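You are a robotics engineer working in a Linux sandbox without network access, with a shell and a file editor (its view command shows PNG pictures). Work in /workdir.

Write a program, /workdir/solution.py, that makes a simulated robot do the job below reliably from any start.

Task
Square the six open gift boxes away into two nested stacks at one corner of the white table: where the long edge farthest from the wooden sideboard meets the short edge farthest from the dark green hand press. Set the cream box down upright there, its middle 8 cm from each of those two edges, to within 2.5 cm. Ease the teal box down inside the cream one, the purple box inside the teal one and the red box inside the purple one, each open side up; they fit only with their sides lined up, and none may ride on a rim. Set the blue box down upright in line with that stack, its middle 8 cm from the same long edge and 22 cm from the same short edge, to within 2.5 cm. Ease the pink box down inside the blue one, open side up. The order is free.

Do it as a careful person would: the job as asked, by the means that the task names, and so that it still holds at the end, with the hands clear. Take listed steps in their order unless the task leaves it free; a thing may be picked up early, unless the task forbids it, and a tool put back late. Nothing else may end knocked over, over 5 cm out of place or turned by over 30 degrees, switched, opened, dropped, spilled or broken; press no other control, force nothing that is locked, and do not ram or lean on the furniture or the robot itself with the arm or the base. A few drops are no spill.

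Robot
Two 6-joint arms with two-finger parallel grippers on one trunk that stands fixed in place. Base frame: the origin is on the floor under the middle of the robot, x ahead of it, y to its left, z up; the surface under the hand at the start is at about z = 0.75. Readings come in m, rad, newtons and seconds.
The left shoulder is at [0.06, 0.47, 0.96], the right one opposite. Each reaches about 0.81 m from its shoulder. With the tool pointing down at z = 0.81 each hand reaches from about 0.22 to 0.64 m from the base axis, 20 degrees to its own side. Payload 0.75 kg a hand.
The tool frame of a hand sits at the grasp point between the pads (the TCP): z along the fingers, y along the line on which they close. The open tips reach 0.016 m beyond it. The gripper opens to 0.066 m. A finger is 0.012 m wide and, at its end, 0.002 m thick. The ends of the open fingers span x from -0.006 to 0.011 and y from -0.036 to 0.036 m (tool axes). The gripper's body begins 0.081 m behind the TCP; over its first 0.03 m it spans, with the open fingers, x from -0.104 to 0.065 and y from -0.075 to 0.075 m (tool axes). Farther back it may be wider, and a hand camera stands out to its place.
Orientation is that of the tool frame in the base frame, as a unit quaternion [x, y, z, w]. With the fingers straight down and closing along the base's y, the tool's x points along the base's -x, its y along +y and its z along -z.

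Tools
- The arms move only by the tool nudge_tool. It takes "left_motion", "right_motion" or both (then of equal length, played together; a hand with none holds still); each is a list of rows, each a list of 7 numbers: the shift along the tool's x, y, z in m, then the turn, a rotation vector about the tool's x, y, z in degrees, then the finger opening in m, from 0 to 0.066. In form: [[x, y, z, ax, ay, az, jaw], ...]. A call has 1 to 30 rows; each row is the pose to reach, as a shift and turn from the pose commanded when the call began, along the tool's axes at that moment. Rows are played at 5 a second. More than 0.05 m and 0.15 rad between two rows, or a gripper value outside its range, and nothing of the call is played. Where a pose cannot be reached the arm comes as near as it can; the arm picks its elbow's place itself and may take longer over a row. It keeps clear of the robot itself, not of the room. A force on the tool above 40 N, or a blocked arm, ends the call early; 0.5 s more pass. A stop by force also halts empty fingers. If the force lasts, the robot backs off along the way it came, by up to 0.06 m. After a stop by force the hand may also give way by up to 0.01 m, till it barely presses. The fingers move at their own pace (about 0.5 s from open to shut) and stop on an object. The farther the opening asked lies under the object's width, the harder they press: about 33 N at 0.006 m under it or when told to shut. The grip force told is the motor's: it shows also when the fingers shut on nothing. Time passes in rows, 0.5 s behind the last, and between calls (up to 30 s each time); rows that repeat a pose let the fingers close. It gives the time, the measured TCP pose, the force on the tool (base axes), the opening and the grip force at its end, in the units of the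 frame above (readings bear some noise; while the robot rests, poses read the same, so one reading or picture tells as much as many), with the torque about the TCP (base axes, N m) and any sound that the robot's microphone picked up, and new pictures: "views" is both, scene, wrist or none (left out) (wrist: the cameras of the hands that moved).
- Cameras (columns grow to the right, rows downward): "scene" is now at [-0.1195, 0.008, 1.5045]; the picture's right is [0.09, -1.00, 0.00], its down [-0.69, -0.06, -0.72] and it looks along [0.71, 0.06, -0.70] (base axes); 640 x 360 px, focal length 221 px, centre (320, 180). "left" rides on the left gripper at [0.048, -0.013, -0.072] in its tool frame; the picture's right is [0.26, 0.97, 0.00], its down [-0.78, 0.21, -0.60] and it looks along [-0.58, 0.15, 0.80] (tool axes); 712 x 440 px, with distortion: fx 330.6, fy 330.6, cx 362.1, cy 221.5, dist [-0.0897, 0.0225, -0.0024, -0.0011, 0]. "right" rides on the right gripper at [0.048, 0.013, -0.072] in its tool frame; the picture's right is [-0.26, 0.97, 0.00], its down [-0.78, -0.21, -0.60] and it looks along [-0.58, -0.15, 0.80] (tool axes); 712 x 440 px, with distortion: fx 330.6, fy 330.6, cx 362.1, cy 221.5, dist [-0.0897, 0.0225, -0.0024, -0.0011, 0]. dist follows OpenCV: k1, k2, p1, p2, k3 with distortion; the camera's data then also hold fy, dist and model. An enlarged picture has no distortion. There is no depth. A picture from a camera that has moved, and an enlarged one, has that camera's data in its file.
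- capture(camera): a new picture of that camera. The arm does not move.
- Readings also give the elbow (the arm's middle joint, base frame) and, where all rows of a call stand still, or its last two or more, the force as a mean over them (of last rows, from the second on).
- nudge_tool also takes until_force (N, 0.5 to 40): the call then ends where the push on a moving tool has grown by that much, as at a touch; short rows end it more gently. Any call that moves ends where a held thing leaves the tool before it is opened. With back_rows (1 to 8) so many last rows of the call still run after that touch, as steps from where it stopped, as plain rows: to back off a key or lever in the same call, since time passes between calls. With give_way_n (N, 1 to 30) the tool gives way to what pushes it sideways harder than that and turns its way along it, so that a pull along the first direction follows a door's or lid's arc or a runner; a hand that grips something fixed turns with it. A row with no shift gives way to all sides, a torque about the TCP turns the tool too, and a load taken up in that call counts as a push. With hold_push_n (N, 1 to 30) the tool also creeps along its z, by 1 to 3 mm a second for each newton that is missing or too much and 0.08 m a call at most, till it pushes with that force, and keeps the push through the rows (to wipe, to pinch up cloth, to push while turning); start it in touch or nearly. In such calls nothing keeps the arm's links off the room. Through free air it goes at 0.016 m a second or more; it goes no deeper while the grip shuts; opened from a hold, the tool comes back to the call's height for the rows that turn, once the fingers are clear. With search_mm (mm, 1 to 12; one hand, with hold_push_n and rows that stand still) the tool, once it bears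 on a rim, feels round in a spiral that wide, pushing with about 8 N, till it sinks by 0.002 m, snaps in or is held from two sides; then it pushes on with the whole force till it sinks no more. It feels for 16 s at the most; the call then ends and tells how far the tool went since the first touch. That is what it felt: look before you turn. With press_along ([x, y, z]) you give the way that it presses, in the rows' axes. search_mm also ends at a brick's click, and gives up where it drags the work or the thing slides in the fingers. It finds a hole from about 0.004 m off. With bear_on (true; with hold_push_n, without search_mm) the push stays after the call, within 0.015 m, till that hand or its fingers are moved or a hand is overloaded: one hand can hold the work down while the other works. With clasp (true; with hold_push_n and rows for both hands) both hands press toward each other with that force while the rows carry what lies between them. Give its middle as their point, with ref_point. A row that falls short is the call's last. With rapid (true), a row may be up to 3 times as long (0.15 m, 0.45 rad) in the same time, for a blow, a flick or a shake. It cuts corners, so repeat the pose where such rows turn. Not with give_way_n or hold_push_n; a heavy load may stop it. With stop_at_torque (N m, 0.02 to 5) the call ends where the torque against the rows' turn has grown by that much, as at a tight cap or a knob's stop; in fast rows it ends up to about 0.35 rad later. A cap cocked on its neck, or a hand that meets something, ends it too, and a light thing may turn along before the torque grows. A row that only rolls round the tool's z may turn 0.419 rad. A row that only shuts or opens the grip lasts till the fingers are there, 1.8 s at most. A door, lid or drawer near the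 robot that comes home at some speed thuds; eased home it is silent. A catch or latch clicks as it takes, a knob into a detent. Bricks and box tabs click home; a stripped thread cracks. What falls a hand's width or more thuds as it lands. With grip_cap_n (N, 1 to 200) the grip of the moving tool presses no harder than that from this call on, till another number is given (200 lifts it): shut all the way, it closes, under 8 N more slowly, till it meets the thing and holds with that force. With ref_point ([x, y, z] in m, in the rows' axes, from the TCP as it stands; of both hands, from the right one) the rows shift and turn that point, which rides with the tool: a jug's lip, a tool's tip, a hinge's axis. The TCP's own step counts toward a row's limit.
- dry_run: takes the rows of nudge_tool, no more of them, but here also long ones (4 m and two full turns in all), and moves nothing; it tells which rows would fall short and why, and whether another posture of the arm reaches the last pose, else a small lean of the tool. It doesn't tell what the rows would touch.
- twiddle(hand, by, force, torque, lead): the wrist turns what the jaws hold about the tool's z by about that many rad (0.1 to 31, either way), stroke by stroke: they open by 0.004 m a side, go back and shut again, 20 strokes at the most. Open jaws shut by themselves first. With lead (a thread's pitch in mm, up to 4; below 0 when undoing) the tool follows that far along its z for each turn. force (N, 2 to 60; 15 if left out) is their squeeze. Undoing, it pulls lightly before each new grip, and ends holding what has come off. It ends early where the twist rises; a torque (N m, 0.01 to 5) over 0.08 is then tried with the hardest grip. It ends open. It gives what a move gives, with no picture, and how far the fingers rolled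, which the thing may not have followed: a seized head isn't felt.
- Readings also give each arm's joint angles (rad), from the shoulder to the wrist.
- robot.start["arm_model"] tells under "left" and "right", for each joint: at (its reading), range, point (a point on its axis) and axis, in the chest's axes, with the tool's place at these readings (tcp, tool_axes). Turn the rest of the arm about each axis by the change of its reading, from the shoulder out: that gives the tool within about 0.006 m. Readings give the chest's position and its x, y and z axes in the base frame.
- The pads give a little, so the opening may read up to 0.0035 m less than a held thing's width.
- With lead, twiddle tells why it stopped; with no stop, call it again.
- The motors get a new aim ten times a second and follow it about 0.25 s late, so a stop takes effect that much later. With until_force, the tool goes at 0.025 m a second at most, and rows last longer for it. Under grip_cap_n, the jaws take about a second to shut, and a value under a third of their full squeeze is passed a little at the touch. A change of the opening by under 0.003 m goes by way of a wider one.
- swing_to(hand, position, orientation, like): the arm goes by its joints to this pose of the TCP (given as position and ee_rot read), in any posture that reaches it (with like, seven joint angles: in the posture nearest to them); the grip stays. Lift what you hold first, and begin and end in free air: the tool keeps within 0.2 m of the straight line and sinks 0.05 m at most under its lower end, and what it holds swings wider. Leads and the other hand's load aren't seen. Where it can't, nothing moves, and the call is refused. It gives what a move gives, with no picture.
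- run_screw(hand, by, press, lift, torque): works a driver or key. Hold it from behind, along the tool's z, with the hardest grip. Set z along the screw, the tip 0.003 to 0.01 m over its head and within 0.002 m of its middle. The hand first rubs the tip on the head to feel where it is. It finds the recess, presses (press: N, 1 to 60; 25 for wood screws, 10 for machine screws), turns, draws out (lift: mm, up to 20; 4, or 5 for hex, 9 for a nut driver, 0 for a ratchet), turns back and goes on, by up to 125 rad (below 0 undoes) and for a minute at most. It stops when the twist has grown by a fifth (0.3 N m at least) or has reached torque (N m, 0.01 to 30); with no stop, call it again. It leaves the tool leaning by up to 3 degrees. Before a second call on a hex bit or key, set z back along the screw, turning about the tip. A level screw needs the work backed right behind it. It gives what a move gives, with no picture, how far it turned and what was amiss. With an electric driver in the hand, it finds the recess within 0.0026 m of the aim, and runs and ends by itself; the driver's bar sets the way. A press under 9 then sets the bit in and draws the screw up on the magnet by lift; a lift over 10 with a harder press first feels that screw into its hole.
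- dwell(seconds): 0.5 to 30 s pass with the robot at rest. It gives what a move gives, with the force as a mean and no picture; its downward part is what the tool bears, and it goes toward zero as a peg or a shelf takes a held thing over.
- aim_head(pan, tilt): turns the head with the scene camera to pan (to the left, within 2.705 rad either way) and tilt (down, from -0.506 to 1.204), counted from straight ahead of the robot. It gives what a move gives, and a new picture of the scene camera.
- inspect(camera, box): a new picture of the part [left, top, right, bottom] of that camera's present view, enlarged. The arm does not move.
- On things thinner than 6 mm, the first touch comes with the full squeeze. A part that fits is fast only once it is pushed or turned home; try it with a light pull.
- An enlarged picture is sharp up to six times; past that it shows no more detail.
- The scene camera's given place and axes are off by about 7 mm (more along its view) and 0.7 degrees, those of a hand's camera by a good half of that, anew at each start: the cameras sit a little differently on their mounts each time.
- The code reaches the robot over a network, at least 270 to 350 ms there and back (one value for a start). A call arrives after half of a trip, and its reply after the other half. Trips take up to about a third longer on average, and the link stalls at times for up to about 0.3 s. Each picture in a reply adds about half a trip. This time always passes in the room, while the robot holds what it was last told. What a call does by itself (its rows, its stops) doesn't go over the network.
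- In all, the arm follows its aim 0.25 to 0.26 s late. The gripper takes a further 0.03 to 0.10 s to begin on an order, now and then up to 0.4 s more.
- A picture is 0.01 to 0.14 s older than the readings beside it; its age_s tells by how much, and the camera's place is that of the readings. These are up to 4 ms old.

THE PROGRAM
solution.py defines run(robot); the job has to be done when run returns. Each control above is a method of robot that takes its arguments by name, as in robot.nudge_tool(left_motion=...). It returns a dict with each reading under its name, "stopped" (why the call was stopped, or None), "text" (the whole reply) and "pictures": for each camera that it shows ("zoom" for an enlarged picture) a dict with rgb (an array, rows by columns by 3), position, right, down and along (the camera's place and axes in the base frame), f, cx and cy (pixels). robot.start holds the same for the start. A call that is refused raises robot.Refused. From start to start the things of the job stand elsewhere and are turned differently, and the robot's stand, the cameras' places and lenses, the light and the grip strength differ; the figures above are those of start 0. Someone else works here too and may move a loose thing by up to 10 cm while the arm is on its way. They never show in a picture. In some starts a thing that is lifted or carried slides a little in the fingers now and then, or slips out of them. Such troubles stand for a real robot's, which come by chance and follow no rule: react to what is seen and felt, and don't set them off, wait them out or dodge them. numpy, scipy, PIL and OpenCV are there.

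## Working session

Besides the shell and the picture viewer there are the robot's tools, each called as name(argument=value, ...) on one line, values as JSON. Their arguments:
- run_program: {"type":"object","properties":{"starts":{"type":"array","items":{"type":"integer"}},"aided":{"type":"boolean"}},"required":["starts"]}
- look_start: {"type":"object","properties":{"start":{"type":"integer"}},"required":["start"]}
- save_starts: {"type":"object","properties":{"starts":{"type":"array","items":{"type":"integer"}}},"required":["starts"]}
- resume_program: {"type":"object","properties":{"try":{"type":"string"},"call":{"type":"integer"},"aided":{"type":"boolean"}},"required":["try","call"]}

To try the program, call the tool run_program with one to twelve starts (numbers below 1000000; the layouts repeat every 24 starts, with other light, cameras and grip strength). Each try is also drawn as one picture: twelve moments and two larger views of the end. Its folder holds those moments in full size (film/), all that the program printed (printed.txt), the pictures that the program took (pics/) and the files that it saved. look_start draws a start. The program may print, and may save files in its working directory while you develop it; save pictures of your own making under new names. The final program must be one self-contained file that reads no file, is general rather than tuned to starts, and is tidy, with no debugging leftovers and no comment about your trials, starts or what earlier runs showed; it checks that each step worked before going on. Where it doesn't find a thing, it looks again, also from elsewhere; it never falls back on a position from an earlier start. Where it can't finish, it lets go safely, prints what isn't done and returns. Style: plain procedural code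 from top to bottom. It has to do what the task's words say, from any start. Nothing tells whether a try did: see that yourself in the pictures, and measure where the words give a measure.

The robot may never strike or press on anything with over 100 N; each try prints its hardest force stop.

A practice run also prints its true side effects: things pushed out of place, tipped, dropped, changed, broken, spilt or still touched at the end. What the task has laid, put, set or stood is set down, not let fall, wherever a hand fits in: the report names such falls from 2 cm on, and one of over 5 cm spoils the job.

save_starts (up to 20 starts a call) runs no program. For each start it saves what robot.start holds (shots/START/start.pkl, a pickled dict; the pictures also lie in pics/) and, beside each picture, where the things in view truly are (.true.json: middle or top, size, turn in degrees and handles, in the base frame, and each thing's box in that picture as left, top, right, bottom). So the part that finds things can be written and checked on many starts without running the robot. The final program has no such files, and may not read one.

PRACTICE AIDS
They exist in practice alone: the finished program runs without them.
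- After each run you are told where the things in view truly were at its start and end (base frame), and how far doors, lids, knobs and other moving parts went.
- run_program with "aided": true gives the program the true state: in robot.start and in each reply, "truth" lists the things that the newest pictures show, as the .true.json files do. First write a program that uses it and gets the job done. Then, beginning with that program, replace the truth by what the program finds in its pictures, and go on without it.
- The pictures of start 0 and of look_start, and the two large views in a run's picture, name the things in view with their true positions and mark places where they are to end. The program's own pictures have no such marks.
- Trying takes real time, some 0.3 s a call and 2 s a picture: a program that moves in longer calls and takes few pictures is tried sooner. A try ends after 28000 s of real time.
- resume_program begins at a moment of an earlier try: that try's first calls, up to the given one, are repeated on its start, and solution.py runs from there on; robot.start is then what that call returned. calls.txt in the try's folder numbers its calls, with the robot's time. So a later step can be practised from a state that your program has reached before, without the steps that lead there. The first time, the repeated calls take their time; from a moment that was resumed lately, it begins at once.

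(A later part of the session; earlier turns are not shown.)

```bash
cd /workdir; cat src/c_find.py src/d_arm.py
```

```text
# ---------------------------------------------------------------- finding the boxes and the table's corner

CELL = 0.002
GRID = np.stack(np.meshgrid(np.arange(0.12, 0.92, CELL), np.arange(-0.48, 0.52, CELL), indexing="ij"), -1)


def from_above(view, image, z):
    """The level z as it would look from straight above, on the grid."""
    return sample(image, project(view, np.dstack([GRID, np.full(GRID.shape[:2], z)])), cv2.BORDER_REPLICATE)


def paper_like(colours, name):
    """How much white-balanced colours look like the paper of a box, from 0 to 1."""
    grey = colours.mean(-1)
    strength = tint(colours, name) / (grey + 0.05)
    if name == "cream":
        return (np.ptp(colours, axis=-1) < 0.4 * grey) * (0.6 * (strength > -0.01) + 0.4 * (strength > 0.02))
    if name in ("red", "pink"):
        return 1.0 * ((strength > 0.12) & ((colours[..., 1] < 0.4 * colours[..., 0]) == (name == "red")))
    return 1.0 * (strength > 0.15)


def paper_share(view, name, at, others):
    """The share of the box's visible outer walls that shows its colour."""
    half, height, _ = BOXES[name]
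    eye = view["camera"][:3, 3]
    facing = SIDES @ unit(apply(np.linalg.inv(at), eye))
    points = apply(at, np.array([half * (SIDES[k] + s * SIDES[(k + 1) % 4]) + z * height * UP
                                 for k in range(4) if facing[k] > min(0.2, 0.9 * facing.max())
                                 for s in (-0.8, -0.55, -0.3, 0.3, 0.55, 0.8) for z in (0.3, 0.55, 0.8)]))
    pixels = project(view, points)[None]
    seen = sample(view["free"], pixels)[0] > 0.99
    for other, other_at in others.items():
        if other != name:
            seen &= ~hidden_by(points, eye, other, other_at)
    return paper_like(sample(view["image"], pixels)[0][seen], name).sum() / max(seen.sum(), 6)


def rim_candidates(view, name):
    """Upright poses on the table whose rim runs along edges of the picture, each with a score."""
    half, height, _ = BOXES[name]
    top = from_above(view, cv2.GaussianBlur(view["image"], (0, 0), 0.6), TABLE_Z + height)
    gx, gy = cv2.Sobel(top, cv2.CV_32F, 0, 1) / 8, cv2.Sobel(top, cv2.CV_32F, 1, 0) / 8
    power = cv2.blur((gx * gx + gy * gy).sum(2), (3, 3)) + 0.03 ** 2
    cos2 = cv2.blur((gx * gx - gy * gy).sum(2), (3, 3)) / power
    sin2 = cv2.blur((2 * gx * gy).sum(2), (3, 3)) / power
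    size = int(1.5 * half / CELL)
    x, y = CELL * np.mgrid[-size:size + 1, -size:size + 1]
    yaws, scores = np.radians(np.arange(0, 90, 5)), []
    for yaw in yaws:
        u, v = np.abs(x * np.cos(yaw) + y * np.sin(yaw)), np.abs(y * np.cos(yaw) - x * np.sin(yaw))
        kernel = np.exp(-0.5 * ((np.maximum(u, v) - half + WALL / 2) / CELL) ** 2) * np.sign(u - v)
        scores.append(cv2.filter2D(cos2 * np.float32(np.cos(2 * yaw)) + sin2 * np.float32(np.sin(2 * yaw)), -1,
                                   (kernel / np.abs(kernel).sum()).astype(np.float32)))
    best, which = np.max(scores, 0), np.argmax(scores, 0)
    peaks = np.argwhere((best >= cv2.dilate(best, np.ones((7, 7), np.uint8))) & (best > 0.1))
    peaks = sorted(map(tuple, peaks), key=lambda peak: -best[peak])[:80]
    return [(best[peak], upright(*GRID[peak], yaws[which[peak]])) for peak in peaks]


def find_upright(view, name, others):
    """The pose of a box that stands upright anywhere on the table, or None."""
    ranked = sorted(((score * paper_share(view, name, at, others), at) for score, at in rim_candidates(view, name)),
                    key=lambda candidate: -candidate[0])
    best_quality, best = 0.3, None
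    for score, at in ranked[:5]:
        if score > 0.03:
            boxes = {**others, name: at}
            refine([view], boxes, {name: ON_TABLE}, [STILL], COARSE[2:])
            share, count = agreement(view, name, boxes)
            quality = share * min(count / 60, 1) * paper_share(view, name, boxes[name], others)
            if quality > best_quality:
                best_quality, best = quality, boxes[name]
    return best


def colour_gain(view, name, others):
    """A map that is 1 on the box's colour, 0 where the robot or another box may hide it, and -1 elsewhere."""
    gain = -view["free"]
    for other, at in others.items():
        cv2.fillConvexPoly(gain, cv2.convexHull(project(view, corners_of(other, at)).astype(np.int32)), 0)
    gain[paper_like(cv2.blur(view["image"], (3, 3)), name) > 0.9] = 1
    return cv2.GaussianBlur(gain, (0, 0), 1.5)


def colour_cover(views, gains, name, middles, attitudes):
    """For many poses of a box's middle, how much of its colour the outer faces cover in all the views."""
    half, height, _ = BOXES[name]
    spread = np.linspace(-0.85, 0.85, 6)
    faces = [(half * (out + s * along) + z * height * UP, out, height / 18)
             for out, along in zip(SIDES, np.roll(SIDES, 1, 0)) for s in spread for z in (-0.36, 0, 0.36)]
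    faces += [(np.array([half * s, half * t, z * height / 2]), z * UP, half / 18)
              for s in spread for t in spread for z in (-1, 1)]
    points, normals, areas = (np.array(part) for part in zip(*faces))
    opening, rotations = normals[:, 2] > 0, np.swapaxes(attitudes.as_matrix(), 1, 2)
    points, normals = points @ rotations + middles[:, None], normals @ rotations
    cover = -2 * np.maximum(TABLE_Z - points[..., 2].min(1), 0)
    for view, gain in zip(views, gains):
        facing = np.maximum((normals * unit(view["camera"][:3, 3] - points)).sum(2), 0)
        seen = sample(gain, project(view, points))
        cover += (facing * np.where(opening, -np.maximum(seen, 0), seen)) @ areas
    return cover


def tumbled_candidates(views, name, others):
    """Poses in any attitude, on the table or on other boxes, that cover the box's colour best."""
    gains, random = [colour_gain(view, name, others) for view in views], np.random.default_rng(0)
    middles = random.uniform([*GRID[0, 0], TABLE_Z + 0.02], [*GRID[-1, -1], TABLE_Z + 0.12], (30000, 3))
    nearness = sum(sample(cv2.GaussianBlur(np.maximum(gain, 0), (0, 0), 15), project(view, middles[None]))[0] ** 0.5
                   for view, gain in zip(views, gains))
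    middles = np.repeat(middles[np.argsort(-nearness)[:150]], 20, 0)
    attitudes = Rotation.from_quat(random.normal(size=(len(middles), 4)))
    cover = colour_cover(views, gains, name, middles, attitudes)
    for count, stride in [(600, 0.015)] * 12 + [(200, 0.007)] * 25 + [(60, 0.003)] * 40:
        best = np.argsort(-cover)[:count]
        middles, attitudes, cover = middles[best], attitudes[best], cover[best]
        steps = random.normal(size=(count, 6)) * stride * random.uniform(0.2, 1, (count, 1))
        tried = middles + steps[:, :3], Rotation.from_rotvec(steps[:, 3:] / 0.04) * attitudes
        tried_cover = colour_cover(views, gains, name, *tried)
        better = (tried_cover > cover)[:, None]
        middles, cover = np.where(better, tried[0], middles), np.maximum(cover, tried_cover)
        attitudes = Rotation.from_quat(np.where(better, tried[1].as_quat(), attitudes.as_quat()))
    return [pose(middles[k], attitudes[k].as_matrix()) @ pose(-BOXES[name][1] / 2 * UP)
            for k in np.argsort(-cover)[:45:3]]


def find_anyhow(views, name, others):
    """The pose of a box that several views agree on, however it lies, or None."""
    guesses = [find_upright(view, name, others) for view in views[:3]] + tumbled_candidates(views, name, others)
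    best_share, best = 0.5, None
    for guess in (guess for guess in guesses if guess is not None):
        boxes = {**others, name: guess}
        refine(views, boxes, {name: IN_HAND}, [STILL] * len(views), (10, 10) + COARSE)
        share = support(views, [name], boxes)
        if share > best_share and max(paper_share(view, name, boxes[name], others) for view in views) > 0.5:
            best_share, best = share, boxes[name]
    return best


def line_profile(image, axis, offsets, spans, angle):
    """A grid image along parallel lines that cross this axis at these offsets; one row for each line."""
    line = offsets[:, None] + np.tan(angle) * spans
    rows, columns = (line, spans + 0 * line) if axis == 0 else (spans + 0 * line, line)
    return sample(image, (np.dstack([columns, rows]) - GRID[0, 0, ::-1]) / CELL)


def find_corner(view):
    """Pose of the table's near left corner, x along the short edge and y along the long one, or None.

    The robot stands at the long edge away from the sideboard, with the hand press far to its right.
    """
    top = from_above(view, cv2.GaussianBlur(view["image"], (0, 0), 0.8), TABLE_Z)
    free = from_above(view, view["free"], TABLE_Z)
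    white = np.log(np.clip(top.min(2) - 1.5 * np.maximum(top[..., 0] - top[..., 2], 0), 0.05, 1.2))
    rise_x, rise_y = (np.clip(slope, -0.15, 0.15) * free for slope in np.gradient(white))
    xs, ys, along_front = GRID[:, 0, 0], GRID[0, :, 1], np.arange(-0.3, 0.2, CELL)
    angles = np.radians(np.arange(-10, 10.1, 0.2))
    scores = np.array([line_profile(rise_x, 0, xs, along_front, angle).mean(1) for angle in angles])
    a, i = np.unravel_index(scores.argmax(), scores.shape)
    # The table top shows a front face; its upper edge is the last step before the even surface.
    behind = xs[i] + np.arange(-0.006, 0.032, CELL / 2)
    steps = np.abs(np.median(line_profile(np.gradient(top.mean(2), axis=0), 0, behind, along_front, angles[a]), 1))
    peaks = np.flatnonzero((steps[1:-1] > 0.025) & (steps[1:-1] >= np.maximum(steps[:-2], steps[2:])))
    if scores.max() < 0.05 or not len(peaks):
        return None
    front = behind[peaks[-1] + 1]
    along_left = front + np.arange(0.01, 0.42, CELL)
    falls = np.average(-line_profile(rise_y, 1, ys, along_left, -angles[a]), axis=1,
                       weights=np.where(along_left < front + 0.15, 3, 1))
    if falls.max() < 0.04:
        return None
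    slope = np.tan(angles[a])
    return upright(*np.linalg.solve([[1, -slope], [slope, 1]], [front, ys[falls.argmax()]]), -angles[a])


def find_fingertip(view, side):
    """Pixel of the leading corner of a wide open finger, in a view whose camera is given in the tool frame."""
    tip = TIP_CORNER + (0, side * WIDE_OPEN / 2, 0)
    guess = project(view, tip)
    way = unit(project(view, tip + 1e-3 * np.array([1, -0.7 * side, 0.5])) - guess)
    window = guess + np.dstack(np.meshgrid(*[np.arange(-60, 60, 1 / 3)] * 2))
    colours = sample(cv2.GaussianBlur(view["image"], (0, 0), 0.5), window)
    level = colours.max(2) + 2.5 * np.maximum(np.ptp(cv2.blur(colours, (7, 7)), axis=2) - 0.05, 0)
    dark = cv2.morphologyEx((level < 0.42).astype(np.uint8), cv2.MORPH_OPEN, np.ones((4, 4), np.uint8))
    count, labels, stats, _ = cv2.connectedComponentsWithStats(dark)
    if count < 2:
        return None
    finger = window[labels == 1 + stats[1:, cv2.CC_STAT_AREA].argmax()]
    corner = finger[np.argsort(finger @ way)[-4:]].mean(0)
    ring = corner + 7 * np.array([turn(2, angle)[:2, :2] @ way for angle in np.radians(np.arange(0, 360, 10))])
    around = sample(level, (ring[None] - window[0, 0]) * 3)[0]
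    clear = around[np.r_[-8:9]].min() > 0.48 and 6 <= (around < 0.42).sum() <= 13
    return corner if clear and np.abs(corner - guess).max() < 52 else None


# ---------------------------------------------------------------- the arms

# Where the idle hands look from: ahead, to their own side, height, and heading in degrees.
LOOKOUTS = [(0.31, 0.39, 1.03, 86), (0.42, 0.37, 1.07, 100), (0.33, 0.36, 1.10, 72)]


def shoulder_of(hand):
    return np.array([0.06, -0.47 * SENSE[hand], 0.96])


def tool_pose(hand, q):
    """Forward kinematics of the six joints."""
    sense = SENSE[hand]
    waist = turn(2, sense * q[0])
    forearm = waist @ turn(1, q[1] + q[2])
    tool = forearm @ turn(2, sense * q[3]) @ turn(1, q[4]) @ turn(2, sense * q[5])
    links = UPPER_ARM * waist @ turn(1, q[1] + CRANK) + FOREARM * forearm + HAND * tool
    return pose(shoulder_of(hand) + links[:, 2], tool)


def joints_for(hand, tools):
    """Inverse kinematics of one pose or many; a pose out of reach gives the arm stretched toward it."""
    sense = SENSE[hand]
    wrist = tools[..., :3, 3] - HAND * tools[..., :3, 2] - shoulder_of(hand)
    cosine = ((wrist ** 2).sum(-1) - UPPER_ARM ** 2 - FOREARM ** 2) / (2 * UPPER_ARM * FOREARM)
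    bend = np.arccos(np.clip(cosine, -1, np.cos(0.12)))
    lean = (np.arctan2(np.hypot(wrist[..., 0], wrist[..., 1]), wrist[..., 2])
            - np.arctan2(FOREARM * np.sin(bend), UPPER_ARM + FOREARM * np.cos(bend)))
    heading = np.arctan2(wrist[..., 1], wrist[..., 0])
    rest = np.swapaxes(turn(2, heading) @ turn(1, lean + bend), -1, -2) @ tools[..., :3, :3]
    return np.stack([sense * heading, lean - CRANK, bend + CRANK,
                     sense * np.arctan2(rest[..., 1, 2], rest[..., 0, 2]), np.arccos(np.clip(rest[..., 2, 2], -1, 1)),
                     sense * np.arctan2(rest[..., 2, 1], -rest[..., 2, 0])], -1)


def stretch_of(q):
    """Distance from the shoulder to the wrist."""
    return np.sqrt(UPPER_ARM ** 2 + FOREARM ** 2 + 2 * UPPER_ARM * FOREARM * np.cos(q[..., 2] - CRANK))


def friction_lag(q, way):
    """How far each joint rests beyond its aim after turning this way (+1 or -1), through weight and friction."""
    lever = UPPER_ARM * np.sin(q[1] + CRANK) + FOREARM * np.sin(q[1] + q[2])
    sag = np.array([0, -3 + 58 * lever, 6, 0, 0.5, 0])
    friction = np.array([2.4, 4 + 33 * lever, 8, 2.7, 4, 2.7])
    return (sag - way * friction) / 1000


def joints_now(state, hand):
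    return np.delete(state["readings"][hand + "_joint angles"], 2)


def true_tool(state, hand):
    """Where the tool is held to be: its reading, corrected by what the cameras last showed."""
    return displaced(tool_pose(hand, joints_now(state, hand)), state[hand]["error"])


def note_tool(state, hand, seen):
    state[hand]["error"] = difference(tool_pose(hand, joints_now(state, hand)), seen)


def keep(state, reply):
    state["readings"].update({key: value for key, value in reply.items() if key != "pictures"})
    return reply


def play(state, hand, aims, jaw, look=False):
    """Send the arm through these joint aims, one to a row."""
    arm = state[hand]
    arm["jaw"] = arm["jaw"] if jaw is None else jaw
    tools = [arm["aim"]]
    for q in aims:
        last, step = tools[-1], difference(tools[-1], tool_pose(hand, q))
        count = int(max(np.linalg.norm(step[:3]) / 0.048, np.linalg.norm(step[3:]) / 0.14)) + 1
        tools += [displaced(last, step * (k + 1) / count) for k in range(count)]
    for first in range(1, len(tools), 30):
        rows = []
        for tool in tools[first:first + 30]:
            step = difference(np.eye(4), np.linalg.inv(arm["aim"]) @ tool)
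            rows.append([*step[:3].tolist(), *np.degrees(step[3:]).tolist(), float(arm["jaw"])])
        views = "wrist" if look and first + 30 >= len(tools) else "none"
        reply = keep(state, state["robot"].nudge_tool(**{hand + "_motion": rows}, views=views))
        arm.update({"aim": tools[first + len(rows) - 1], "parked at": None})
        if reply["stopped"]:
            arm["aim"] = tool_pose(hand, joints_now(state, hand))
            raise Setback(f"the {hand} arm was stopped: {reply['stopped']}")
    return reply["pictures"][hand] if look else None


def follow(state, hand, path, jaw=None, look=False, touching=False):
    """Take the joints along a path, aiming each one ahead by its friction, and learn from where they end."""
    arm, start = state[hand], joints_now(state, hand)
    way = np.where(np.diff(np.vstack([start, path]), axis=0) >= 0, 1, -1)
    busy = np.abs(path - start).max(0) > 0.0008
    resting = start - joints_for(hand, arm["aim"])
    lags = np.array([np.where(busy, friction_lag(q, w) + arm["learned"][(w > 0) * 1, range(6)], resting)
                     for q, w in zip(path, way)])
    picture = play(state, hand, [start - lags[0], *(path - lags), path[-1] - lags[-1]], jaw, look)
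    if not touching:
        miss = np.clip(joints_now(state, hand) - path[-1], -0.006, 0.006)
        arm["learned"][(way[-1] > 0) * 1, range(6)] += 0.6 * miss * busy
        arm["learned"] = np.clip(arm["learned"], -0.015, 0.015)
    return picture


def eased(count):
    t = np.arange(1, count + 1) / count
    return t * t * (3 - 2 * t)


def move(state, hand, goals, speed=0.1, **options):
    """Move the tool in straight lines through these true poses."""
    tools = [tool_pose(hand, joints_now(state, hand))]
    for goal in goals:
        last, step = tools[-1], difference(tools[-1], displaced(goal, -state[hand]["error"]))
        length = max(np.linalg.norm(step[:3]), 0.25 * np.linalg.norm(step[3:]))
        tools += [displaced(last, t * step) for t in eased(int(5 * length / speed) + 2)]
    path = joints_for(hand, np.array(tools))
    if np.abs(np.diff(path, axis=0)).max() > 1.0 or np.abs(path[:, 5]).max() > 3.04:
        raise Setback(f"the {hand} wrist cannot turn that far")
    return follow(state, hand, path[1:], **options)


def travel(state, hand, goal, **options):
    """Take the empty hand to a true pose by its joints, well above the table."""
    start, end = joints_now(state, hand), joints_for(hand, displaced(goal, -state[hand]["error"]))
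    count = int((np.abs(end - start) / [0.07, 0.07, 0.1, 0.1, 0.1, 0.1]).max()) + 3
    return follow(state, hand, start + eased(count)[:, None] * (end - start), **options)


def set_jaw(state, hand, jaw, look=False):
    return play(state, hand, [joints_for(hand, state[hand]["aim"])] * 3, jaw, look)


def lookout(hand, number):
    """One of the poses in which a hand rests: out of the head's view of the boxes, its own camera on them."""
    x, aside, z, heading = LOOKOUTS[number % len(LOOKOUTS)]
    return pose((x, 0.09 - SENSE[hand] * aside, z), turn(2, SENSE[hand] * np.radians(heading)) @ turn(1, np.radians(163)))


def park(state, hand):
    """Lift the empty hand clear and take it to its lookout."""
    arm, goal = state[hand], lookout(hand, state["lookout"])
    if arm["parked at"] == state["lookout"]:
        return
    now = true_tool(state, hand)
    if now[2, 3] < 0.93:
        move(state, hand, [raised(now, 0.94 - now[2, 3])], touching=True)
    travel(state, hand, displaced(goal, arm["error"]), jaw=WIDE_OPEN, touching=True)
    # A swing ends at an absolute aim, from which the relative rows are reckoned again.
    keep(state, state["robot"].swing_to(hand=hand, position=goal[:3, 3].tolist(),
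                                        orientation=Rotation.from_matrix(goal[:3, :3]).as_quat().tolist(),
                                        like=np.insert(joints_for(hand, goal), 2, 0).tolist()))
    arm.update({"aim": goal, "parked at": state["lookout"], "aimed": False})
```

```bash
cd /workdir; cat src/e_plan.py src/f_look.py
```

```text
# ---------------------------------------------------------------- choosing grips

PINCH_DEPTH, SPREAD_DEPTH = 0.014, 0.021
FINGER_POINTS = np.array([[0.0025 + sx * (0.006 + 0.25 * up), sy * (0.012 + 0.5 * up), 0.016 - up]
                          for up in (0, 0.01, 0.02, 0.035, 0.05) for sx in (-1, 1) for sy in (-1, 1)])
BODY_POINTS = np.array([[x, y, -0.081] for x in (-0.104, -0.06, 0, 0.065) for y in (-0.075, -0.035, 0, 0.035, 0.075)]
                       + [[0.06, y, -0.066] for y in (-0.02, 0.02)])


def contents(state, name):
    """The boxes that lie inside this one, from the outermost in."""
    inner = [n for n, host in state["inside"].items() if host == name]
    return inner + contents(state, inner[0]) if inner else []


def gap_between(a, a_at, b, b_at):
    """The gap between the footprints of two boxes; below zero they overlap."""
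    gaps = []
    for one, one_at, two, two_at in ((a, a_at, b, b_at), (b, b_at, a, a_at)):
        back = np.linalg.inv(levelled(one_at, 0))
        own, corners = (corners_of(n, back @ at) @ SIDES.T for n, at in ((one, one_at), (two, two_at)))
        gaps.append((corners.min(0) - own.max(0)).max())
    return max(gaps)


def standing_out(name, host):
    """How far the rim of a box stands above that of the box it is nested in."""
    return FLOOR + BOXES[name][1] - BOXES[host][1]


def held_from_inside(name, host):
    """A box that sinks below its host's rim leaves no room for a finger outside it."""
    return host is not None and standing_out(name, host) < 0


def wall_of(state, name):
    """The thickness of a box's wall together with those of the boxes in it."""
    return BOXES[name][0] - BOXES[([name] + contents(state, name))[-1]][0] + WALL


def grips_on(state, hand, name, host):
    """All ways to hold a box on its way into this host: tool poses in the box's frame, and a cost for each."""
    half, height, _ = BOXES[name]
    spread = held_from_inside(name, host)
    depth = min(PINCH_DEPTH, standing_out(name, host) + 0.003) if host else PINCH_DEPTH
    tools, costs = [], []
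    for k, out in enumerate(SIDES):
        for flip in (1,) if spread else (1, -1):
            closing = flip * SENSE[hand] * out
            square = np.column_stack([np.cross(closing, -UP), closing, -UP])
            for lean in np.radians(np.arange(-28, 29, 4) if spread else np.arange(-48, 49, 8)):
                rotation, slant = square @ turn(1, lean), abs(np.tan(lean))
                sunk = SPREAD_DEPTH - 0.009 * slant if spread else depth / np.cos(lean) - 0.004 * slant
                for along in (0,) if spread else (0, 0.3, -0.3):
                    # The fingers cross the rim at this point.
                    entry = (not spread) * (half - wall_of(state, name) / 2) * out + along * half * SIDES[(k + 1) % 4]
                    tools.append(pose(entry + height * UP + rotation @ ((0, 0, sunk) - TIP_MIDDLE), rotation))
                    costs.append((lean / (0.28 if spread else 0.35)) ** 2 + 3 * abs(along) + 0.8 * (flip < 0))
    return np.array(tools), np.array(costs)


def stance_costs(hand, tools, obstacles):
    """A cost for standing with the tool in each of these poses, infinite where it cannot; and the joints."""
    q = joints_for(hand, tools)
    lifted = tools.copy()
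    lifted[:, 2, 3] += 0.07
    stretch = np.maximum(stretch_of(q), stretch_of(joints_for(hand, lifted)))
    cost = (np.maximum(stretch - 0.53, 0) / 0.025) ** 2 + (np.maximum(np.abs(q[:, 5]) - 2.4, 0) / 0.3) ** 2
    cost[(stretch > 0.597) | (stretch < 0.22) | (q[:, 4] < 0.35) | (np.abs(q[:, 5]) > 2.85) | (q[:, 1] > 1.18)] = np.inf
    points = np.vstack([FINGER_POINTS, BODY_POINTS]) @ np.swapaxes(tools[:, :3, :3], 1, 2) + tools[:, None, :3, 3]
    lowest = points[:, len(FINGER_POINTS):, 2].min(1) - TABLE_Z
    cost += np.where(lowest < 0.035, np.inf, (np.maximum(0.085 - lowest, 0) / 0.02) ** 2)
    for name, at in obstacles.items():
        local = apply(np.linalg.inv(at), points)
        room = np.maximum(np.abs(local[..., :2]).max(-1) - BOXES[name][0], local[..., 2] - BOXES[name][1]).min(1)
        cost += np.where(room < -0.004, np.inf, (np.maximum(0.012 - room, 0) / 0.005) ** 2)
    return cost, q


def plan_carry(state, name, start, goal, host=None):
    """The best way to take a box from one pose to another: (cost, hand, grip, goal turned by quarters)."""
    load = [name] + contents(state, name)
    others = {n: at for n, at in state["boxes"].items() if n not in load}
    stack = [n for n in others if n == host or host in contents(state, n)]
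    best = (np.inf, None, None, None)
    for hand in SENSE:
        grips, costs = grips_on(state, hand, name, host)
        at_start, q_start = stance_costs(hand, start @ grips, others)
        costs = costs * (2 if host else 1) + at_start
        for failed in state[hand]["failed"][name]:
            costs += 1.5 * ((start[:3, :3] @ grips[:, :3, :3] * failed[:3, :3]).sum((1, 2)) > 2.7)
        grips, q_start, costs = (part[costs < best[0]] for part in (grips, q_start, costs))
        for quarter in range(4 if len(grips) else 0):
            end = goal @ pose(rotation=turn(2, quarter * np.pi / 2))
            at_end, q_end = stance_costs(hand, end @ grips, {n: others[n] for n in others if n not in stack})
            twist = abs(yaw_of(end @ np.linalg.inv(start)))
            total = costs + at_end + 0.4 * twist ** 2
            total[(np.abs(q_end - q_start)[:, 5] > 2.9) | (twist > 2.5)] = np.inf
            if total.min() < best[0]:
                best = (total.min(), hand, grips[total.argmin()], end)
    return best


def place_of(state, name):
    """Where the task wants one of the two outer boxes."""
    from_long, from_short = PLACES[name]
    return state["corner"] @ pose((from_long, -from_short, 0))


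def in_place(state, name):
    """Whether a box is seen to be where the task wants it, and so are the boxes round it."""
    if name not in state["boxes"] or state["corner"] is None:
        return False
    if name in HOSTS:
        return name in state["inside"] and in_place(state, HOSTS[name])
    miss = np.linalg.norm(difference(place_of(state, name), state["boxes"][name])[:3])
    return not askew(state, name) and miss < (0.018 if contents(state, name) else 0.01)


def askew(state, name):
    """Whether a box stands neither on the table nor in its host."""
    at = state["boxes"][name]
    return name not in state["inside"] and (tilt_of(at) > 0.01 or abs(at[2, 3] - TABLE_Z) > 0.001)


def goal_of(state, name):
    """Where a box is to go; for one whose host is not yet in place, where that will be."""
    if name not in HOSTS:
        return place_of(state, name)
    host = HOSTS[name]
    return raised(state["boxes"][host] if in_place(state, host) else goal_of(state, host), FLOOR)


def free_spots(state, name):
    """Poses on the bare front part of the table where this box can stand for a while."""
    load = [name] + contents(state, name)
    taken = [(n, at) for n, at in state["boxes"].items() if n not in load] + [(n, place_of(state, n)) for n in PLACES]
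    spots = [state["corner"] @ pose((x, -y, 0))
             for x in np.arange(0.07, 0.26, 0.03) for y in np.arange(0.07, 0.62, 0.03)]
    return [spot for spot in spots if all(gap_between(name, spot, n, at) > 0.025 for n, at in taken)]


def plan_by_way_of_spot(state, name):
    """The best first leg to a free spot from which the box can go on to its goal, with the cost of both legs."""
    start, goal, host = state["boxes"][name], goal_of(state, name), HOSTS.get(name)
    best = (np.inf, None, None, None)
    onward = [(min(plan_carry(state, name, spot, goal, host)[0], 50), spot) for spot in free_spots(state, name)]
    for later, spot in sorted(onward, key=lambda leg: leg[0]):
        if later < best[0]:
            cost, *first = plan_carry(state, name, start, spot)
            best = min(best, (cost + later, *first), key=lambda plan: plan[0])
    return best


# ---------------------------------------------------------------- looking

WORKPLACE = np.array([0.44, 0.03, 0.77])


def look_at(state, camera, centre, half_width):
    """An enlarged view about a point, from the head's camera or from that of a parked hand."""
    eye = state["eyes"][camera]
    size = np.array(eye["image"].shape[1::-1])
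    depth = (centre - eye["camera"][:3, 3]) @ eye["camera"][:3, 2]
    reach = size / 2 * np.clip(2 * eye["f"] * half_width / depth / size[0], 1 / 6, 1)
    middle = np.clip(project(eye, centre), reach, size - reach)
    box = np.round(np.r_[middle - reach, middle + reach]).astype(int).tolist()
    picture = state["robot"].inspect(camera=camera, box=box)["pictures"]["zoom"]
    eye["reported"] = camera_of(picture)
    return make_view(picture, displaced(eye["reported"], eye["offset"]))


def note_eye(state, camera, view):
    """Keep a camera's fitted pose as a correction to the one that the robot reports."""
    eye = state["eyes"][camera]
    eye.update(camera=view["camera"], offset=difference(eye["reported"], view["camera"]))


def calibrate_mount(state, hand, picture):
    """Learn where a hand's camera truly sits from the pixels at which it sees the wide open fingertips."""
    arm = state[hand]
    view = make_view(picture, arm["given mount"])
    for side in (-1, 1):
        pixel = find_fingertip(view, side)
        if pixel is not None:
            arm["tips"].setdefault(side, []).append(pixel)
    if arm["tips"]:
        tips = np.array([TIP_CORNER + (0, side * WIDE_OPEN / 2, 0) for side in arm["tips"]])
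        pixels = np.array([np.median(found, axis=0) for found in arm["tips"].values()])
        shift = least_squares(lambda s: np.r_[(project(view, tips - s) - pixels).ravel(), s / 0.008],
                              np.zeros(3), x_scale=0.001).x
        arm["mount"] = pose(shift) @ arm["given mount"]


def put(state, name, at):
    """Note a new pose for a box, and for all that it holds."""
    change = at @ np.linalg.inv(state["boxes"][name])
    for n in [name] + contents(state, name):
        state["boxes"][n] = change @ state["boxes"][n]


def forget(state, name):
    for n in [name] + contents(state, name):
        state["boxes"].pop(n, None)
        state["inside"].pop(n, None)


def settle(state, name, reach):
    """Take a nearly level box to stand in its host, if it is within this reach of that, or on the table."""
    boxes, host = state["boxes"], HOSTS.get(name)
    at = boxes[name]
    if tilt_of(at) < 0.07:
        if host in boxes and not askew(state, host) and np.linalg.norm(raised(boxes[host], FLOOR)[:3, 3] - at[:3, 3]) < reach:
            boxes[name], state["inside"][name] = levelled(at, boxes[host][2, 3] + FLOOR), host
        elif abs(at[2, 3] - TABLE_Z) < 0.004:
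            boxes[name] = levelled(at, TABLE_Z)


def side_view(state, hand):
    """A view of all the boxes from a parked hand, its camera's pose fitted to those that are known."""
    if not state[hand]["aimed"]:
        state["eyes"][hand]["camera"] = true_tool(state, hand) @ state[hand]["mount"]
    view = look_at(state, hand, WORKPLACE + (-0.02, 0.05, 0), 0.3)
    if not state[hand]["aimed"]:
        place_camera(view, state["boxes"], {}, 90)
    return view


def find_from_head(state, scene):
    """Check the known boxes against the head's view, and seek the others on the table or else in their hosts."""
    boxes = state["boxes"]
    refine([scene], boxes, {name: ON_TABLE / 4 for name in boxes}, [STILL], COARSE[2:])
    for name in [n for n in boxes if n not in state["inside"] and agreement(scene, n, boxes)[0] < 0.4]:
        forget(state, name)
    for name in sorted(set(BOXES) - set(boxes), key=BOXES.get):
        at = find_upright(scene, name, boxes)
        if at is not None:
            boxes[name] = at
    for name, host in HOSTS.items():
        if name in boxes or (host in boxes and not askew(state, host)):
            boxes.setdefault(name, boxes.get(host))
            settle(state, name, 0.016)


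def survey(state, half_width):
    """Park both hands and find where the boxes stand, from the head and from both hands."""
    boxes, inside = state["boxes"], state["inside"]
    for hand in SENSE:
        park(state, hand)
    scene = look_at(state, "scene", WORKPLACE, half_width)
    find_from_head(state, scene)
    # The first look at the boxes also shows how the head's camera truly stands to the table.
    scene_play = np.array([0, 0, 0.01, 0.015, 0.015, 0]) * (state["corner"] is None)
    refine([scene], boxes, {name: ON_TABLE / 4 for name in boxes}, [scene_play], COARSE[2:])
    views = [scene] + [side_view(state, hand) for hand in SENSE]
    refine(views, boxes, {name: ON_TABLE / 4 for name in boxes}, [scene_play, HAND_PLAY, HAND_PLAY], COARSE[2:] + FINE)
    for camera, view in zip(("scene", *SENSE), views):
        note_eye(state, camera, view)
    for hand in SENSE:
        note_tool(state, hand, state["eyes"][hand]["camera"] @ np.linalg.inv(state[hand]["mount"]))
        state[hand]["aimed"] = True
    views += [look_at(state, "scene", boxes[name][:3, 3] + 0.04 * UP, 0.15) for name in boxes
              if not contents(state, name) and (name in inside or support(views, [name], boxes) < 0.7)]
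    refine(views, boxes, {name: ON_TABLE / 8 for name in boxes}, [STILL] * len(views), FINE)
    for name in [n for n in BOXES if n in boxes]:
        offset = boxes[name][:2, 3] - boxes[inside[name]][:2, 3] if name in inside else 0
        if name in boxes and (support(views, [name], boxes) < 0.55 or np.linalg.norm(offset) > 0.0055):
            forget(state, name)
    for name in [n for n in BOXES if n not in boxes]:
        at = find_anyhow(views, name, boxes)
        if at is not None:
            boxes[name] = at
            settle(state, name, 0.006)
    for view in views[:3]:
        if state["corner"] is None:
            state["corner"] = find_corner(view)
    return views


def look_over(state):
    """Survey the table; while a box or the corner is missing, do so again from elsewhere and more widely."""
    for attempt in range(len(LOOKOUTS)):
        state["lookout"] += attempt > 0
        survey(state, 0.45 + 0.1 * attempt)
        if len(state["boxes"]) == len(BOXES) and state["corner"] is not None:
            return


def sight(state, hand, picture, name, span):
    """Find the true pose of a hand from its camera's picture of the box below it."""
    boxes, mount = state["boxes"], state[hand]["mount"]
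    expected = true_tool(state, hand) @ mount
    view = make_view(picture, expected)
    place_camera(view, boxes, {name: ON_TABLE / 20}, span)
    share, count = agreement(view, name, boxes)
    if share < 0.5 or count < 25 or np.linalg.norm(difference(expected, view["camera"])[:3]) > 0.03:
        raise Setback(f"the {name} box is not where it was")
    note_tool(state, hand, view["camera"] @ np.linalg.inv(mount))
    return view


def holds(state, hand):
    """Whether a box keeps the fingers from the opening that they were given."""
    return state[hand]["grip"] is not None and abs(state["readings"][hand + "_width"] - state[hand]["jaw"]) > 0.0008


def check_grip(state, hand, picture, name):
    """Make sure that the box is in the hand, and note how it has slid between the pads."""
    arm = state[hand]
    if not holds(state, hand):
        raise Setback(f"the {name} box is not between the fingers")
    view, fits = make_view(picture, arm["mount"]), []
    for slide, swivel in [(slide, swivel) for swivel in (0, 0.15, -0.15) for slide in (0, 0.005, 0.01)]:
        slid = pose(TIP_MIDDLE + (0, 0, slide), turn(1, swivel)) @ pose(-TIP_MIDDLE)
        load = {name: slid @ np.linalg.inv(arm["grip"])}
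        refine([view], load, {name: BETWEEN_PADS}, [STILL], (10, 10) + COARSE if fits else COARSE)
        fits.append((agreement(view, name, load)[0] + (0 if fits else 0.05), np.linalg.inv(load[name])))
        if fits[0][0] > 0.7:
            break
    share, grip = max(fits, key=lambda fit: fit[0])
    if share > 0.45:
        arm["grip"] = grip
    put(state, name, true_tool(state, hand) @ np.linalg.inv(arm["grip"]))


def centre_on(views, boxes, name, span):
    """Coarsely shift a box, in place, to where two views show its outline."""
    middle = boxes[name][:3, 3] + BOXES[name][1] / 2 * UP
    slopes = [(project(view, middle + 0.001 * np.eye(3)) - project(view, middle)).T / 0.001 for view in views]
    shifts = [likely_shifts(view, [name], boxes, span)[0][1] for view in views]
    step = np.linalg.lstsq(np.vstack(slopes), np.concatenate(shifts), rcond=None)[0]
    boxes[name] = displaced(boxes[name], np.r_[step, 0, 0, 0])


def watch_load(state, hand, name, host):
    """Find the held box, and the stack it is to enter, from the head and from the idle hand."""
    boxes, grip, fits = state["boxes"], state[hand]["grip"], []
    if not holds(state, hand):
        raise Setback(f"the {name} box is not between the fingers")
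    put(state, name, true_tool(state, hand) @ np.linalg.inv(grip))
    given = [look_at(state, camera, boxes[name][:3, 3], 0.15) for camera in ("scene", OTHER[hand])]
    below = [n for n in boxes if n == host or host in contents(state, n)]
    rest = [n for n in boxes if n not in below + [name] + contents(state, name)]
    for coarse in (False, True):
        seen, views = dict(boxes), [dict(view) for view in given]
        if coarse:
            centre_on(views, seen, name, 54)
        refine(views, seen, {name: IN_HAND / (2 if coarse else 4), **{n: ON_TABLE / 8 for n in below}},
               [STILL, SLIGHT], (10, 10) * coarse + COARSE, rest)
        fits.append((support(views, [name], seen) - 0.05 * coarse, seen, views))
        if fits[0][0] > 0.72:
            break
    share, seen, views = max(fits, key=lambda fit: fit[0])
    if share < 0.45:
        raise Setback(f"the {name} box is not seen in the hand")
    if below and support(views, below, seen) < 0.45:
        raise Setback(f"the {host} box is not where it was")
    boxes.update({n: seen[n] for n in below})
    put(state, name, seen[name])
    note_tool(state, hand, seen[name] @ grip)
    note_eye(state, OTHER[hand], views[1])
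    return views
```

```bash
cd /workdir; cat src/g_carry.py src/h_run.py; cat trace.py snap.py
```

```text
# ---------------------------------------------------------------- moving one box

SINKING = 0.008


def take(state, hand, name, grip, spread):
    """Pinch a wall of the box, or spread the fingers inside it, guided by the hand's camera."""
    boxes = state["boxes"]
    jaw = 0.036 if spread else 0.015 + 2 * wall_of(state, name)
    top = max((np.linalg.inv(boxes[name]) @ boxes[n])[2, 3] + BOXES[n][1] for n in [name] + contents(state, name))
    sunk = (apply(grip, TIP_MIDDLE)[2] - top) / grip[2, 2]
    picture = travel(state, hand, boxes[name] @ grip @ pose((0, 0, -sunk - 0.08)), jaw=WIDE_OPEN, look=True)
    calibrate_mount(state, hand, picture)
    sight(state, hand, picture, name, 90)
    for back, tolerance in ((sunk + 0.035, 0.02), (sunk + 0.011, 0.004), (0, 0.003)):
        stance = grip @ pose((0, 0, -back))
        for _ in range(3):
            picture = move(state, hand, [boxes[name] @ stance], speed=0.06, jaw=jaw, look=True)
            sight(state, hand, picture, name, 45)
            miss = difference(stance, np.linalg.inv(boxes[name]) @ true_tool(state, hand))
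            if max(np.linalg.norm(miss[:2]), 2 * abs(miss[2]), 0.08 * np.linalg.norm(miss[3:])) < tolerance:
                break
    # The fingers centre the box along their line of closing; across that line it stays as it was seen.
    state[hand]["grip"] = pose(miss[:3] - (miss[:3] @ grip[:3, 1]) * grip[:3, 1]) @ grip
    picture = set_jaw(state, hand, WIDE_OPEN if spread else 0.0, look=True)
    if not spread and state["readings"][hand + "_width"] > wall_of(state, name) + 0.002:
        let_go(state, hand, 0.014)
        raise Setback(f"the fingers caught more than the wall of the {name} box")
    check_grip(state, hand, picture, name)


def carrying_height(state, name, start, goal):
    """The level at which the underside of the box clears all that lies on its straight way."""
    load = [name] + contents(state, name)
    route = [displaced(start, t * difference(start, goal)) for t in np.linspace(0.15, 1, 18)]
    tops = [corners_of(n, at)[:, 2].max() for n, at in state["boxes"].items()
            if n not in load and any(gap_between(name, step, n, at) < 0.02 for step in route)]
    return max(tops + [TABLE_Z + 0.005]) + 0.028


def carry(state, hand, name, goal):
    """Lift the box straight up, level it, and take it to above its goal."""
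    start = state["boxes"][name]
    level = carrying_height(state, name, start, goal)
    stages = [(levelled(start, level), 0.06), (levelled(goal, level), 0.12)]
    if askew(state, name):
        lifted = raised(start, max(level - corners_of(name, start)[:, 2].min(), 0.01))
        stages = [(lifted, 0.05), (levelled(lifted, max(lifted[2, 3] * (tilt_of(start) < 0.8), level)), 0.06), stages[1]]
    for at, speed in stages:
        check_grip(state, hand, move(state, hand, [at @ state[hand]["grip"]], speed=speed, look=True), name)


def steer(state, hand, name, host, goal):
    """Move the held box toward a pose given in its host's frame; returns where its lower corners miss that pose."""
    boxes = state["boxes"]
    move(state, hand, [boxes.get(host, np.eye(4)) @ goal @ state[hand]["grip"]], speed=0.04)
    watch_load(state, hand, name, host)
    frame = np.linalg.inv(boxes.get(host, np.eye(4)))
    return (corners_of(name, frame @ boxes[name]) - corners_of(name, goal))[:4]


def let_go(state, hand, play):
    """Give the fingers this much play and draw them out of the box."""
    arm, width = state[hand], state["readings"][hand + "_width"]
    arm["grip"] = None
    set_jaw(state, hand, width + play if arm["jaw"] == 0 else width - 0.016)
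    move(state, hand, [raised(true_tool(state, hand), 0.04)], speed=0.05)


def set_down(state, hand, name, goal):
    """Lower the held box onto the table and let go."""
    watch_load(state, hand, name, None)
    for _ in range(3):
        if np.abs(steer(state, hand, name, None, raised(goal, 0.008))).max() < 0.004:
            break
    for depth in (0.001, 0.002, 0.003):
        if steer(state, hand, name, None, raised(goal, -depth))[:, 2].mean() - depth < 0.0015:
            break
    put(state, name, levelled(state["boxes"][name], TABLE_Z))
    let_go(state, hand, 0.014)


def enter(state, hand, name, host, at_rim):
    """Line the held box up just over its host's rim and dip it in; tells whether all four corners went in."""
    for _ in range(5):
        miss = steer(state, hand, name, host, raised(at_rim, 0.004))
        if np.abs(miss[:, :2]).max() < 0.0014 and np.ptp(miss[:, 2]) < 0.002:
            break
    for depth in (0.004, 0.006):
        miss = steer(state, hand, name, host, raised(at_rim, -depth))
        if miss[:, 2].max() < depth - 0.0015:
            return True
        if np.abs(miss[:, :2]).max() > 0.002:
            break
    return False


def ease_in(state, hand, name, host, goal):
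    """Lower the held box into its host as far as the fingers can go, and let go."""
    boxes = state["boxes"]
    goal = np.linalg.inv(boxes[host]) @ goal
    rim = BOXES[host][1] - FLOOR
    watch_load(state, hand, name, host)
    steer(state, hand, name, host, raised(goal, rim + 0.012))
    if not any(enter(state, hand, name, host, raised(goal, rim)) for _ in range(4)):
        raise Setback(f"the {name} box does not go into the {host} one")
    # Spread fingers widen upward, and meet the host's rim when the box has sunk some way below it.
    rest = max(-standing_out(name, host) - SINKING, 0) - 0.001
    steer(state, hand, name, host, raised(goal, (rim + rest) / 2))
    move(state, hand, [boxes[host] @ raised(goal, rest) @ state[hand]["grip"]], speed=0.04, touching=True)
    put(state, name, boxes[host] @ goal)
    state["inside"][name] = host
    let_go(state, hand, 0.005)


def put_back(state, hand, name, refuge):
    """Stand a held box on a place that is known to be free, by the arm's readings alone."""
    now = true_tool(state, hand) @ np.linalg.inv(state[hand]["grip"])
    level = max(carrying_height(state, name, now, refuge), now[2, 3])
    move(state, hand, [levelled(at, level) @ state[hand]["grip"] for at in (now, refuge)], speed=0.08)
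    move(state, hand, [refuge @ state[hand]["grip"]], speed=0.04, touching=True)


def shift_box(state, name, plan, host=None):
    """Take a box to the goal of its plan: into the host if there is one, else onto the table."""
    _, hand, grip, goal = plan
    if hand is None:
        raise Setback(f"no hand can take the {name} box")
    origin = state["boxes"][name]
    refuge = goal if askew(state, name) else origin
    try:
        take(state, hand, name, grip, held_from_inside(name, host))
        carry(state, hand, name, goal)
        if host:
            ease_in(state, hand, name, host, goal)
        else:
            set_down(state, hand, name, goal)
    except (Setback, state["robot"].Refused):
        state[hand]["failed"][name].append(origin @ grip)
        try:
            if holds(state, hand):
                put_back(state, hand, name, refuge)
        finally:
            forget(state, name)
            if holds(state, hand):
                let_go(state, hand, 0.014)
            state[hand]["grip"] = None
        raise


# ---------------------------------------------------------------- the job

MOST_MOVES, MOST_SETBACKS = 45, 8


def begin(robot):
    """Turn the head to the table and gather what is known of the hands and the cameras."""
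    state = {"robot": robot, "readings": {}, "boxes": {}, "inside": {}, "eyes": {}, "corner": None, "lookout": 0}
    keep(state, robot.start)
    for hand in SENSE:
        picture = robot.start["pictures"][hand]
        tool = pose(robot.start[hand + "_position"], Rotation.from_quat(robot.start[hand + "_ee_rot"]).as_matrix())
        mount = np.linalg.inv(tool) @ camera_of(picture)
        state[hand] = {"aim": tool, "jaw": WIDE_OPEN, "grip": None, "parked at": None, "aimed": False,
                       "learned": np.zeros((2, 6)), "error": np.zeros(6), "failed": {name: [] for name in BOXES},
                       "tips": {}, "given mount": mount, "mount": mount}
        calibrate_mount(state, hand, picture)
    pictures = {**robot.start["pictures"], **robot.aim_head(pan=0.05, tilt=0.88)["pictures"]}
    for camera, picture in pictures.items():
        state["eyes"][camera] = {**make_view(picture, camera_of(picture)), "offset": np.zeros(6)}
    return state


def next_box(state, setbacks):
    """The box to see to next: the highest of those that lie askew, else the first whose place is ready."""
    if state["corner"] is None:
        return None
    boxes = state["boxes"]
    open_ones = [n for n in BOXES if n in boxes and n not in state["inside"] and setbacks[n] < MOST_SETBACKS]
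    fallen = sorted((n for n in open_ones if askew(state, n)), key=lambda n: -boxes[n][2, 3])
    ready = [n for n in open_ones if not in_place(state, n) and (n in PLACES or in_place(state, HOSTS[n]))]
    return next(iter(fallen + ready), None)


def advance(state, name):
    """Make one move toward getting this box into its place."""
    boxes, goal, host = state["boxes"], goal_of(state, name), HOSTS.get(name)
    if askew(state, name):
        return shift_box(state, name, plan_by_way_of_spot(state, name))
    for other in boxes if host is None else ():
        if other != name and other not in state["inside"] and gap_between(name, goal, other, boxes[other]) < 0.006:
            return shift_box(state, other, plan_by_way_of_spot(state, other))
    direct = plan_carry(state, name, boxes[name], goal, host)
    if direct[0] > 5:
        relay = plan_by_way_of_spot(state, name)
        if relay[0] + 4 < direct[0]:
            return shift_box(state, name, relay)
    return shift_box(state, name, direct, host)


def run(robot):
    state, setbacks = begin(robot), dict.fromkeys(BOXES, 0)
    for moves_left in reversed(range(MOST_MOVES)):
        name = None
        try:
            look_over(state)
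            name = next_box(state, setbacks)
            if name is None or not moves_left:
                break
            advance(state, name)
            state["lookout"] = 0
        except (Setback, robot.Refused) as setback:
            print("Setback:", setback)
            if name is not None:
                setbacks[name] += 1
                state["lookout"] = setbacks[name] // 3
    for name in BOXES:
        if not in_place(state, name):
            print(f"Not done: the {name} box is", "not in its place." if name in state["boxes"] else "not found.")


# ======== development only
import pickle as _pickle, traceback as _tb, time as _time
np.set_printoptions(precision=1, suppress=True, linewidth=200)
import builtins as _b
_OUT=[]
def print(*a,**k):
    _OUT.append(' '.join(str(x) for x in a))
_LOG=[];_TRUTH={};_S={}
_U=np.array([1e3,1e3,1e3,57.3,57.3,57.3])
class _Rec:
    def __init__(s,r):
        s.r=r;s.start=r.start;s.Refused=r.Refused;_LOG.append(('start',{},r.start))
    def __getattr__(s,k):
        def f(**kw):
            try: o=getattr(s.r,k)(**kw)
            except s.r.Refused as e:
                _LOG.append((k,kw,str(e)));print('REFUSED',k,e);raise
            _LOG.append((k,kw,o))
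            if o.get('stopped'): print('   STOP',len(_LOG)-1,o['stopped'])
            return o
        return f
def _truth(state,name):
    for k,kw,o in _LOG[::-1][:2]:
        if isinstance(o,dict) and isinstance(o.get('truth'),list):
            key={'cream':'large','teal':'wide','purple':'tall','blue':'medium'}.get(name,'small')+' gift box'
            c=[t for t in o['truth'] if t['name']==key]
            if c: return min(c,key=lambda t:np.linalg.norm(np.array(t['centre'])-state['boxes'][name][:3,3]))
def _wrap(name,after=None,before=None):
    f=globals()[name]
    def g(*a,**k):
        if before: before(*a,**k)
        o=f(*a,**k)
        if after: after(o,*a,**k)
        return o
    globals()[name]=g
def _n(): return '#%d'%(len(_LOG)-1)
def _ag(views,n,boxes): return '/'.join('%.2f:%d'%agreement(v,n,boxes) for v in views)
def _survey(o,state,hw):
    B=state['boxes']
    print(_n(),'survey t=%.0f'%state['readings']['time'],'corner',None if state['corner'] is None else state['corner'][:2,3]*1e3,state['inside'],'errL',state['left']['error']*_U,'errR',state['right']['error']*_U)
    for n in B: print('     ',n,B[n][:3,3]*1e3,'%.1f'%np.degrees(square_angle(yaw_of(B[n]))),'tilt %.1f'%np.degrees(tilt_of(B[n])),_ag(o,n,B))
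def _sight(o,state,hand,picture,name,span):
    t=np.linalg.inv(state['boxes'][name])@true_tool(state,hand)
    print(_n(),'  sight',name,_ag([o],name,state['boxes']),'err',state[hand]['error']*_U,'miss',difference(state['boxes'][name]@_S['grip'],true_tool(state,hand))*_U)
def _grip0(state,hand,picture,name): _S['g0']=state[hand]['grip']
def _grip(o,state,hand,picture,name):
    o=state[hand]['grip'];grip=_S['g0']
    v=make_view(picture,true_tool(state,hand)@state[hand]['mount']);tip=apply(o,TIP_MIDDLE)
    print(_n(),'  grip',name,_ag([v],name,{name:state['boxes'][name]}),'w %.1f'%(state['readings'][hand+'_width']*1e3),'change',difference(grip,o)*_U,'depth %.1f wall %.1f'%((BOXES[name][1]-tip[2])*1e3,(np.abs(tip[:2]).max()-BOXES[name][0])*1e3))
def _watch(o,state,hand,name,host):
    B=state['boxes'];s=''
    if host:
        r=np.linalg.inv(B[host])@B[name];d=B[name][:3,3]-B[host][:3,3]
        s='rel xy %s over rim %s yaw %.1f'%(d[:2]*1e3,(corners_of(name,r)[:4][:,2]-BOXES[host][1])*1e3,np.degrees(square_angle(yaw_of(r))))+' host '+_ag(o,host,B)+str(B[host][:2,3]*1e3)
        a,b=_truth(state,name),_truth(state,host)
        if a and b: s+=' TRUE %s z %.0f yaw %.0f tilt %s'%((np.array(a['centre'])-b['centre'])[:2]*1e3,(a['foot_top_z'][0]-b['foot_top_z'][1])*1e3,(a['yaw']-b['yaw']+45)%90-45,a['tilt'])
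    else:
        s='at %s z %s yaw %.1f'%(B[name][:2,3]*1e3,(corners_of(name,B[name])[:4][:,2]-TABLE_Z)*1e3,np.degrees(square_angle(yaw_of(B[name]))))
        a=_truth(state,name)
        if a: s+=' TRUE %s %s tilt %s'%(a['centre'],a['foot_top_z'],a['tilt'])
    print(_n(),'  watch',name,_ag(o,name,B),s,'err',state[hand]['error']*_U)
def _shift(state,name,plan,host=None):
    _S['grip']=plan[2]
    if plan[1]: print(_n(),'SHIFT',name,'->',host or plan[3][:2,3]*1e3,plan[1],'cost %.1f lean %.0f'%(plan[0],np.degrees(np.arccos(-plan[2][2,2]))),'q',joints_for(plan[1],state['boxes'][name]@plan[2]),joints_for(plan[1],plan[3]@plan[2]),'mount',(state[plan[1]]['mount']-state[plan[1]]['given mount'])[:3,3]*1e3,{k:len(v) for k,v in state[plan[1]]['tips'].items()})
def _follow(o,state,hand,path,**k):
    if _S.get('joints',0): print(_n(),'      joints miss',(joints_now(state,hand)-path[-1])*1e3,'tool',difference(tool_pose(hand,path[-1]),tool_pose(hand,joints_now(state,hand)))[:3]*1e3,'F',np.array(state['readings'][hand+'_force']))
_wrap('survey',_survey);_wrap('sight',_sight);_wrap('check_grip',_grip,_grip0);_wrap('watch_load',_watch);_wrap('shift_box',None,_shift);_wrap('follow',_follow)
_SNAP=[]
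def _snap(tag):
    def f(state,*a,**k):
        c={k_:(dict(v) if isinstance(v,dict) else v) for k_,v in state.items() if k_ not in('robot','eyes')}
        c['eyes']={n:{k_:v for k_,v in e.items() if k_ not in('image','free','maps')} for n,e in state['eyes'].items()}
        _SNAP.append((len(_LOG)-1,tag,_pickle.loads(_pickle.dumps(c)),[x for x in a if not isinstance(x,dict)]))
    return f
for _f in ('survey','sight','check_grip','watch_load','shift_box'): _wrap(_f,None,_snap(_f))
_run=run
def run(robot):
    t0=_time.process_time()
    try: _run(_Rec(robot))
    except Exception: print(_tb.format_exc())
    finally:
        if type(robot).__name__!='Fake':
            _pickle.dump([(k,kw,o if isinstance(o,str) else {**o,'pictures':{c:{**p,'rgb':None} for c,p in o.get('pictures',{}).items()}}) for k,kw,o in _LOG],open('log.pkl','wb'))
            _pickle.dump(_SNAP,open('snap.pkl','wb'))
            open('trace.txt','w').write('\n'.join(_OUT)+'\n')
        _b.print([o[:1500] for o in _OUT if o.startswith(('Not done','Traceback','Setback'))],'setbacks',sum('Setback:' in o for o in _OUT),'calls',len(_LOG),'pics',sum(len(o.get('pictures',{})) for k,kw,o in _LOG if isinstance(o,dict)),'cpu %.0f'%(_time.process_time()-t0))
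"""Offline access to snapshots: state at the entry of survey/sight/check_grip/watch_load, with a fake robot that replays the next calls."""
import pickle,copy,replay,dev,numpy as np
from dev import *
U=np.array([1e3]*3+[57.3]*3)
_C={}
def get(run):
    if run not in _C:
        _C.clear();_C[run]=(replay.load(run),pickle.load(open(f'/workdir/runs/{run}/snap.pkl','rb')))
    return _C[run]
def state_at(run,k):
    L,S=get(run);n,tag,st,args=S[k];st=copy.deepcopy(st)
    st['robot']=replay.Fake(L);st['robot'].i=n
    for c,e in st['eyes'].items(): e['image']=np.zeros((360,640,3) if c=='scene' else (440,712,3),np.float32)
    return st,args,n
def find(run,tag,call=None):
    return [k for k,s in enumerate(get(run)[1]) if s[1]==tag and (call is None or s[0]==call)]
def failing(run,tag):
    S=get(run)[1];return [k for k in find(run,tag) if k+1==len(S) or S[k+1][1]=='survey']
```

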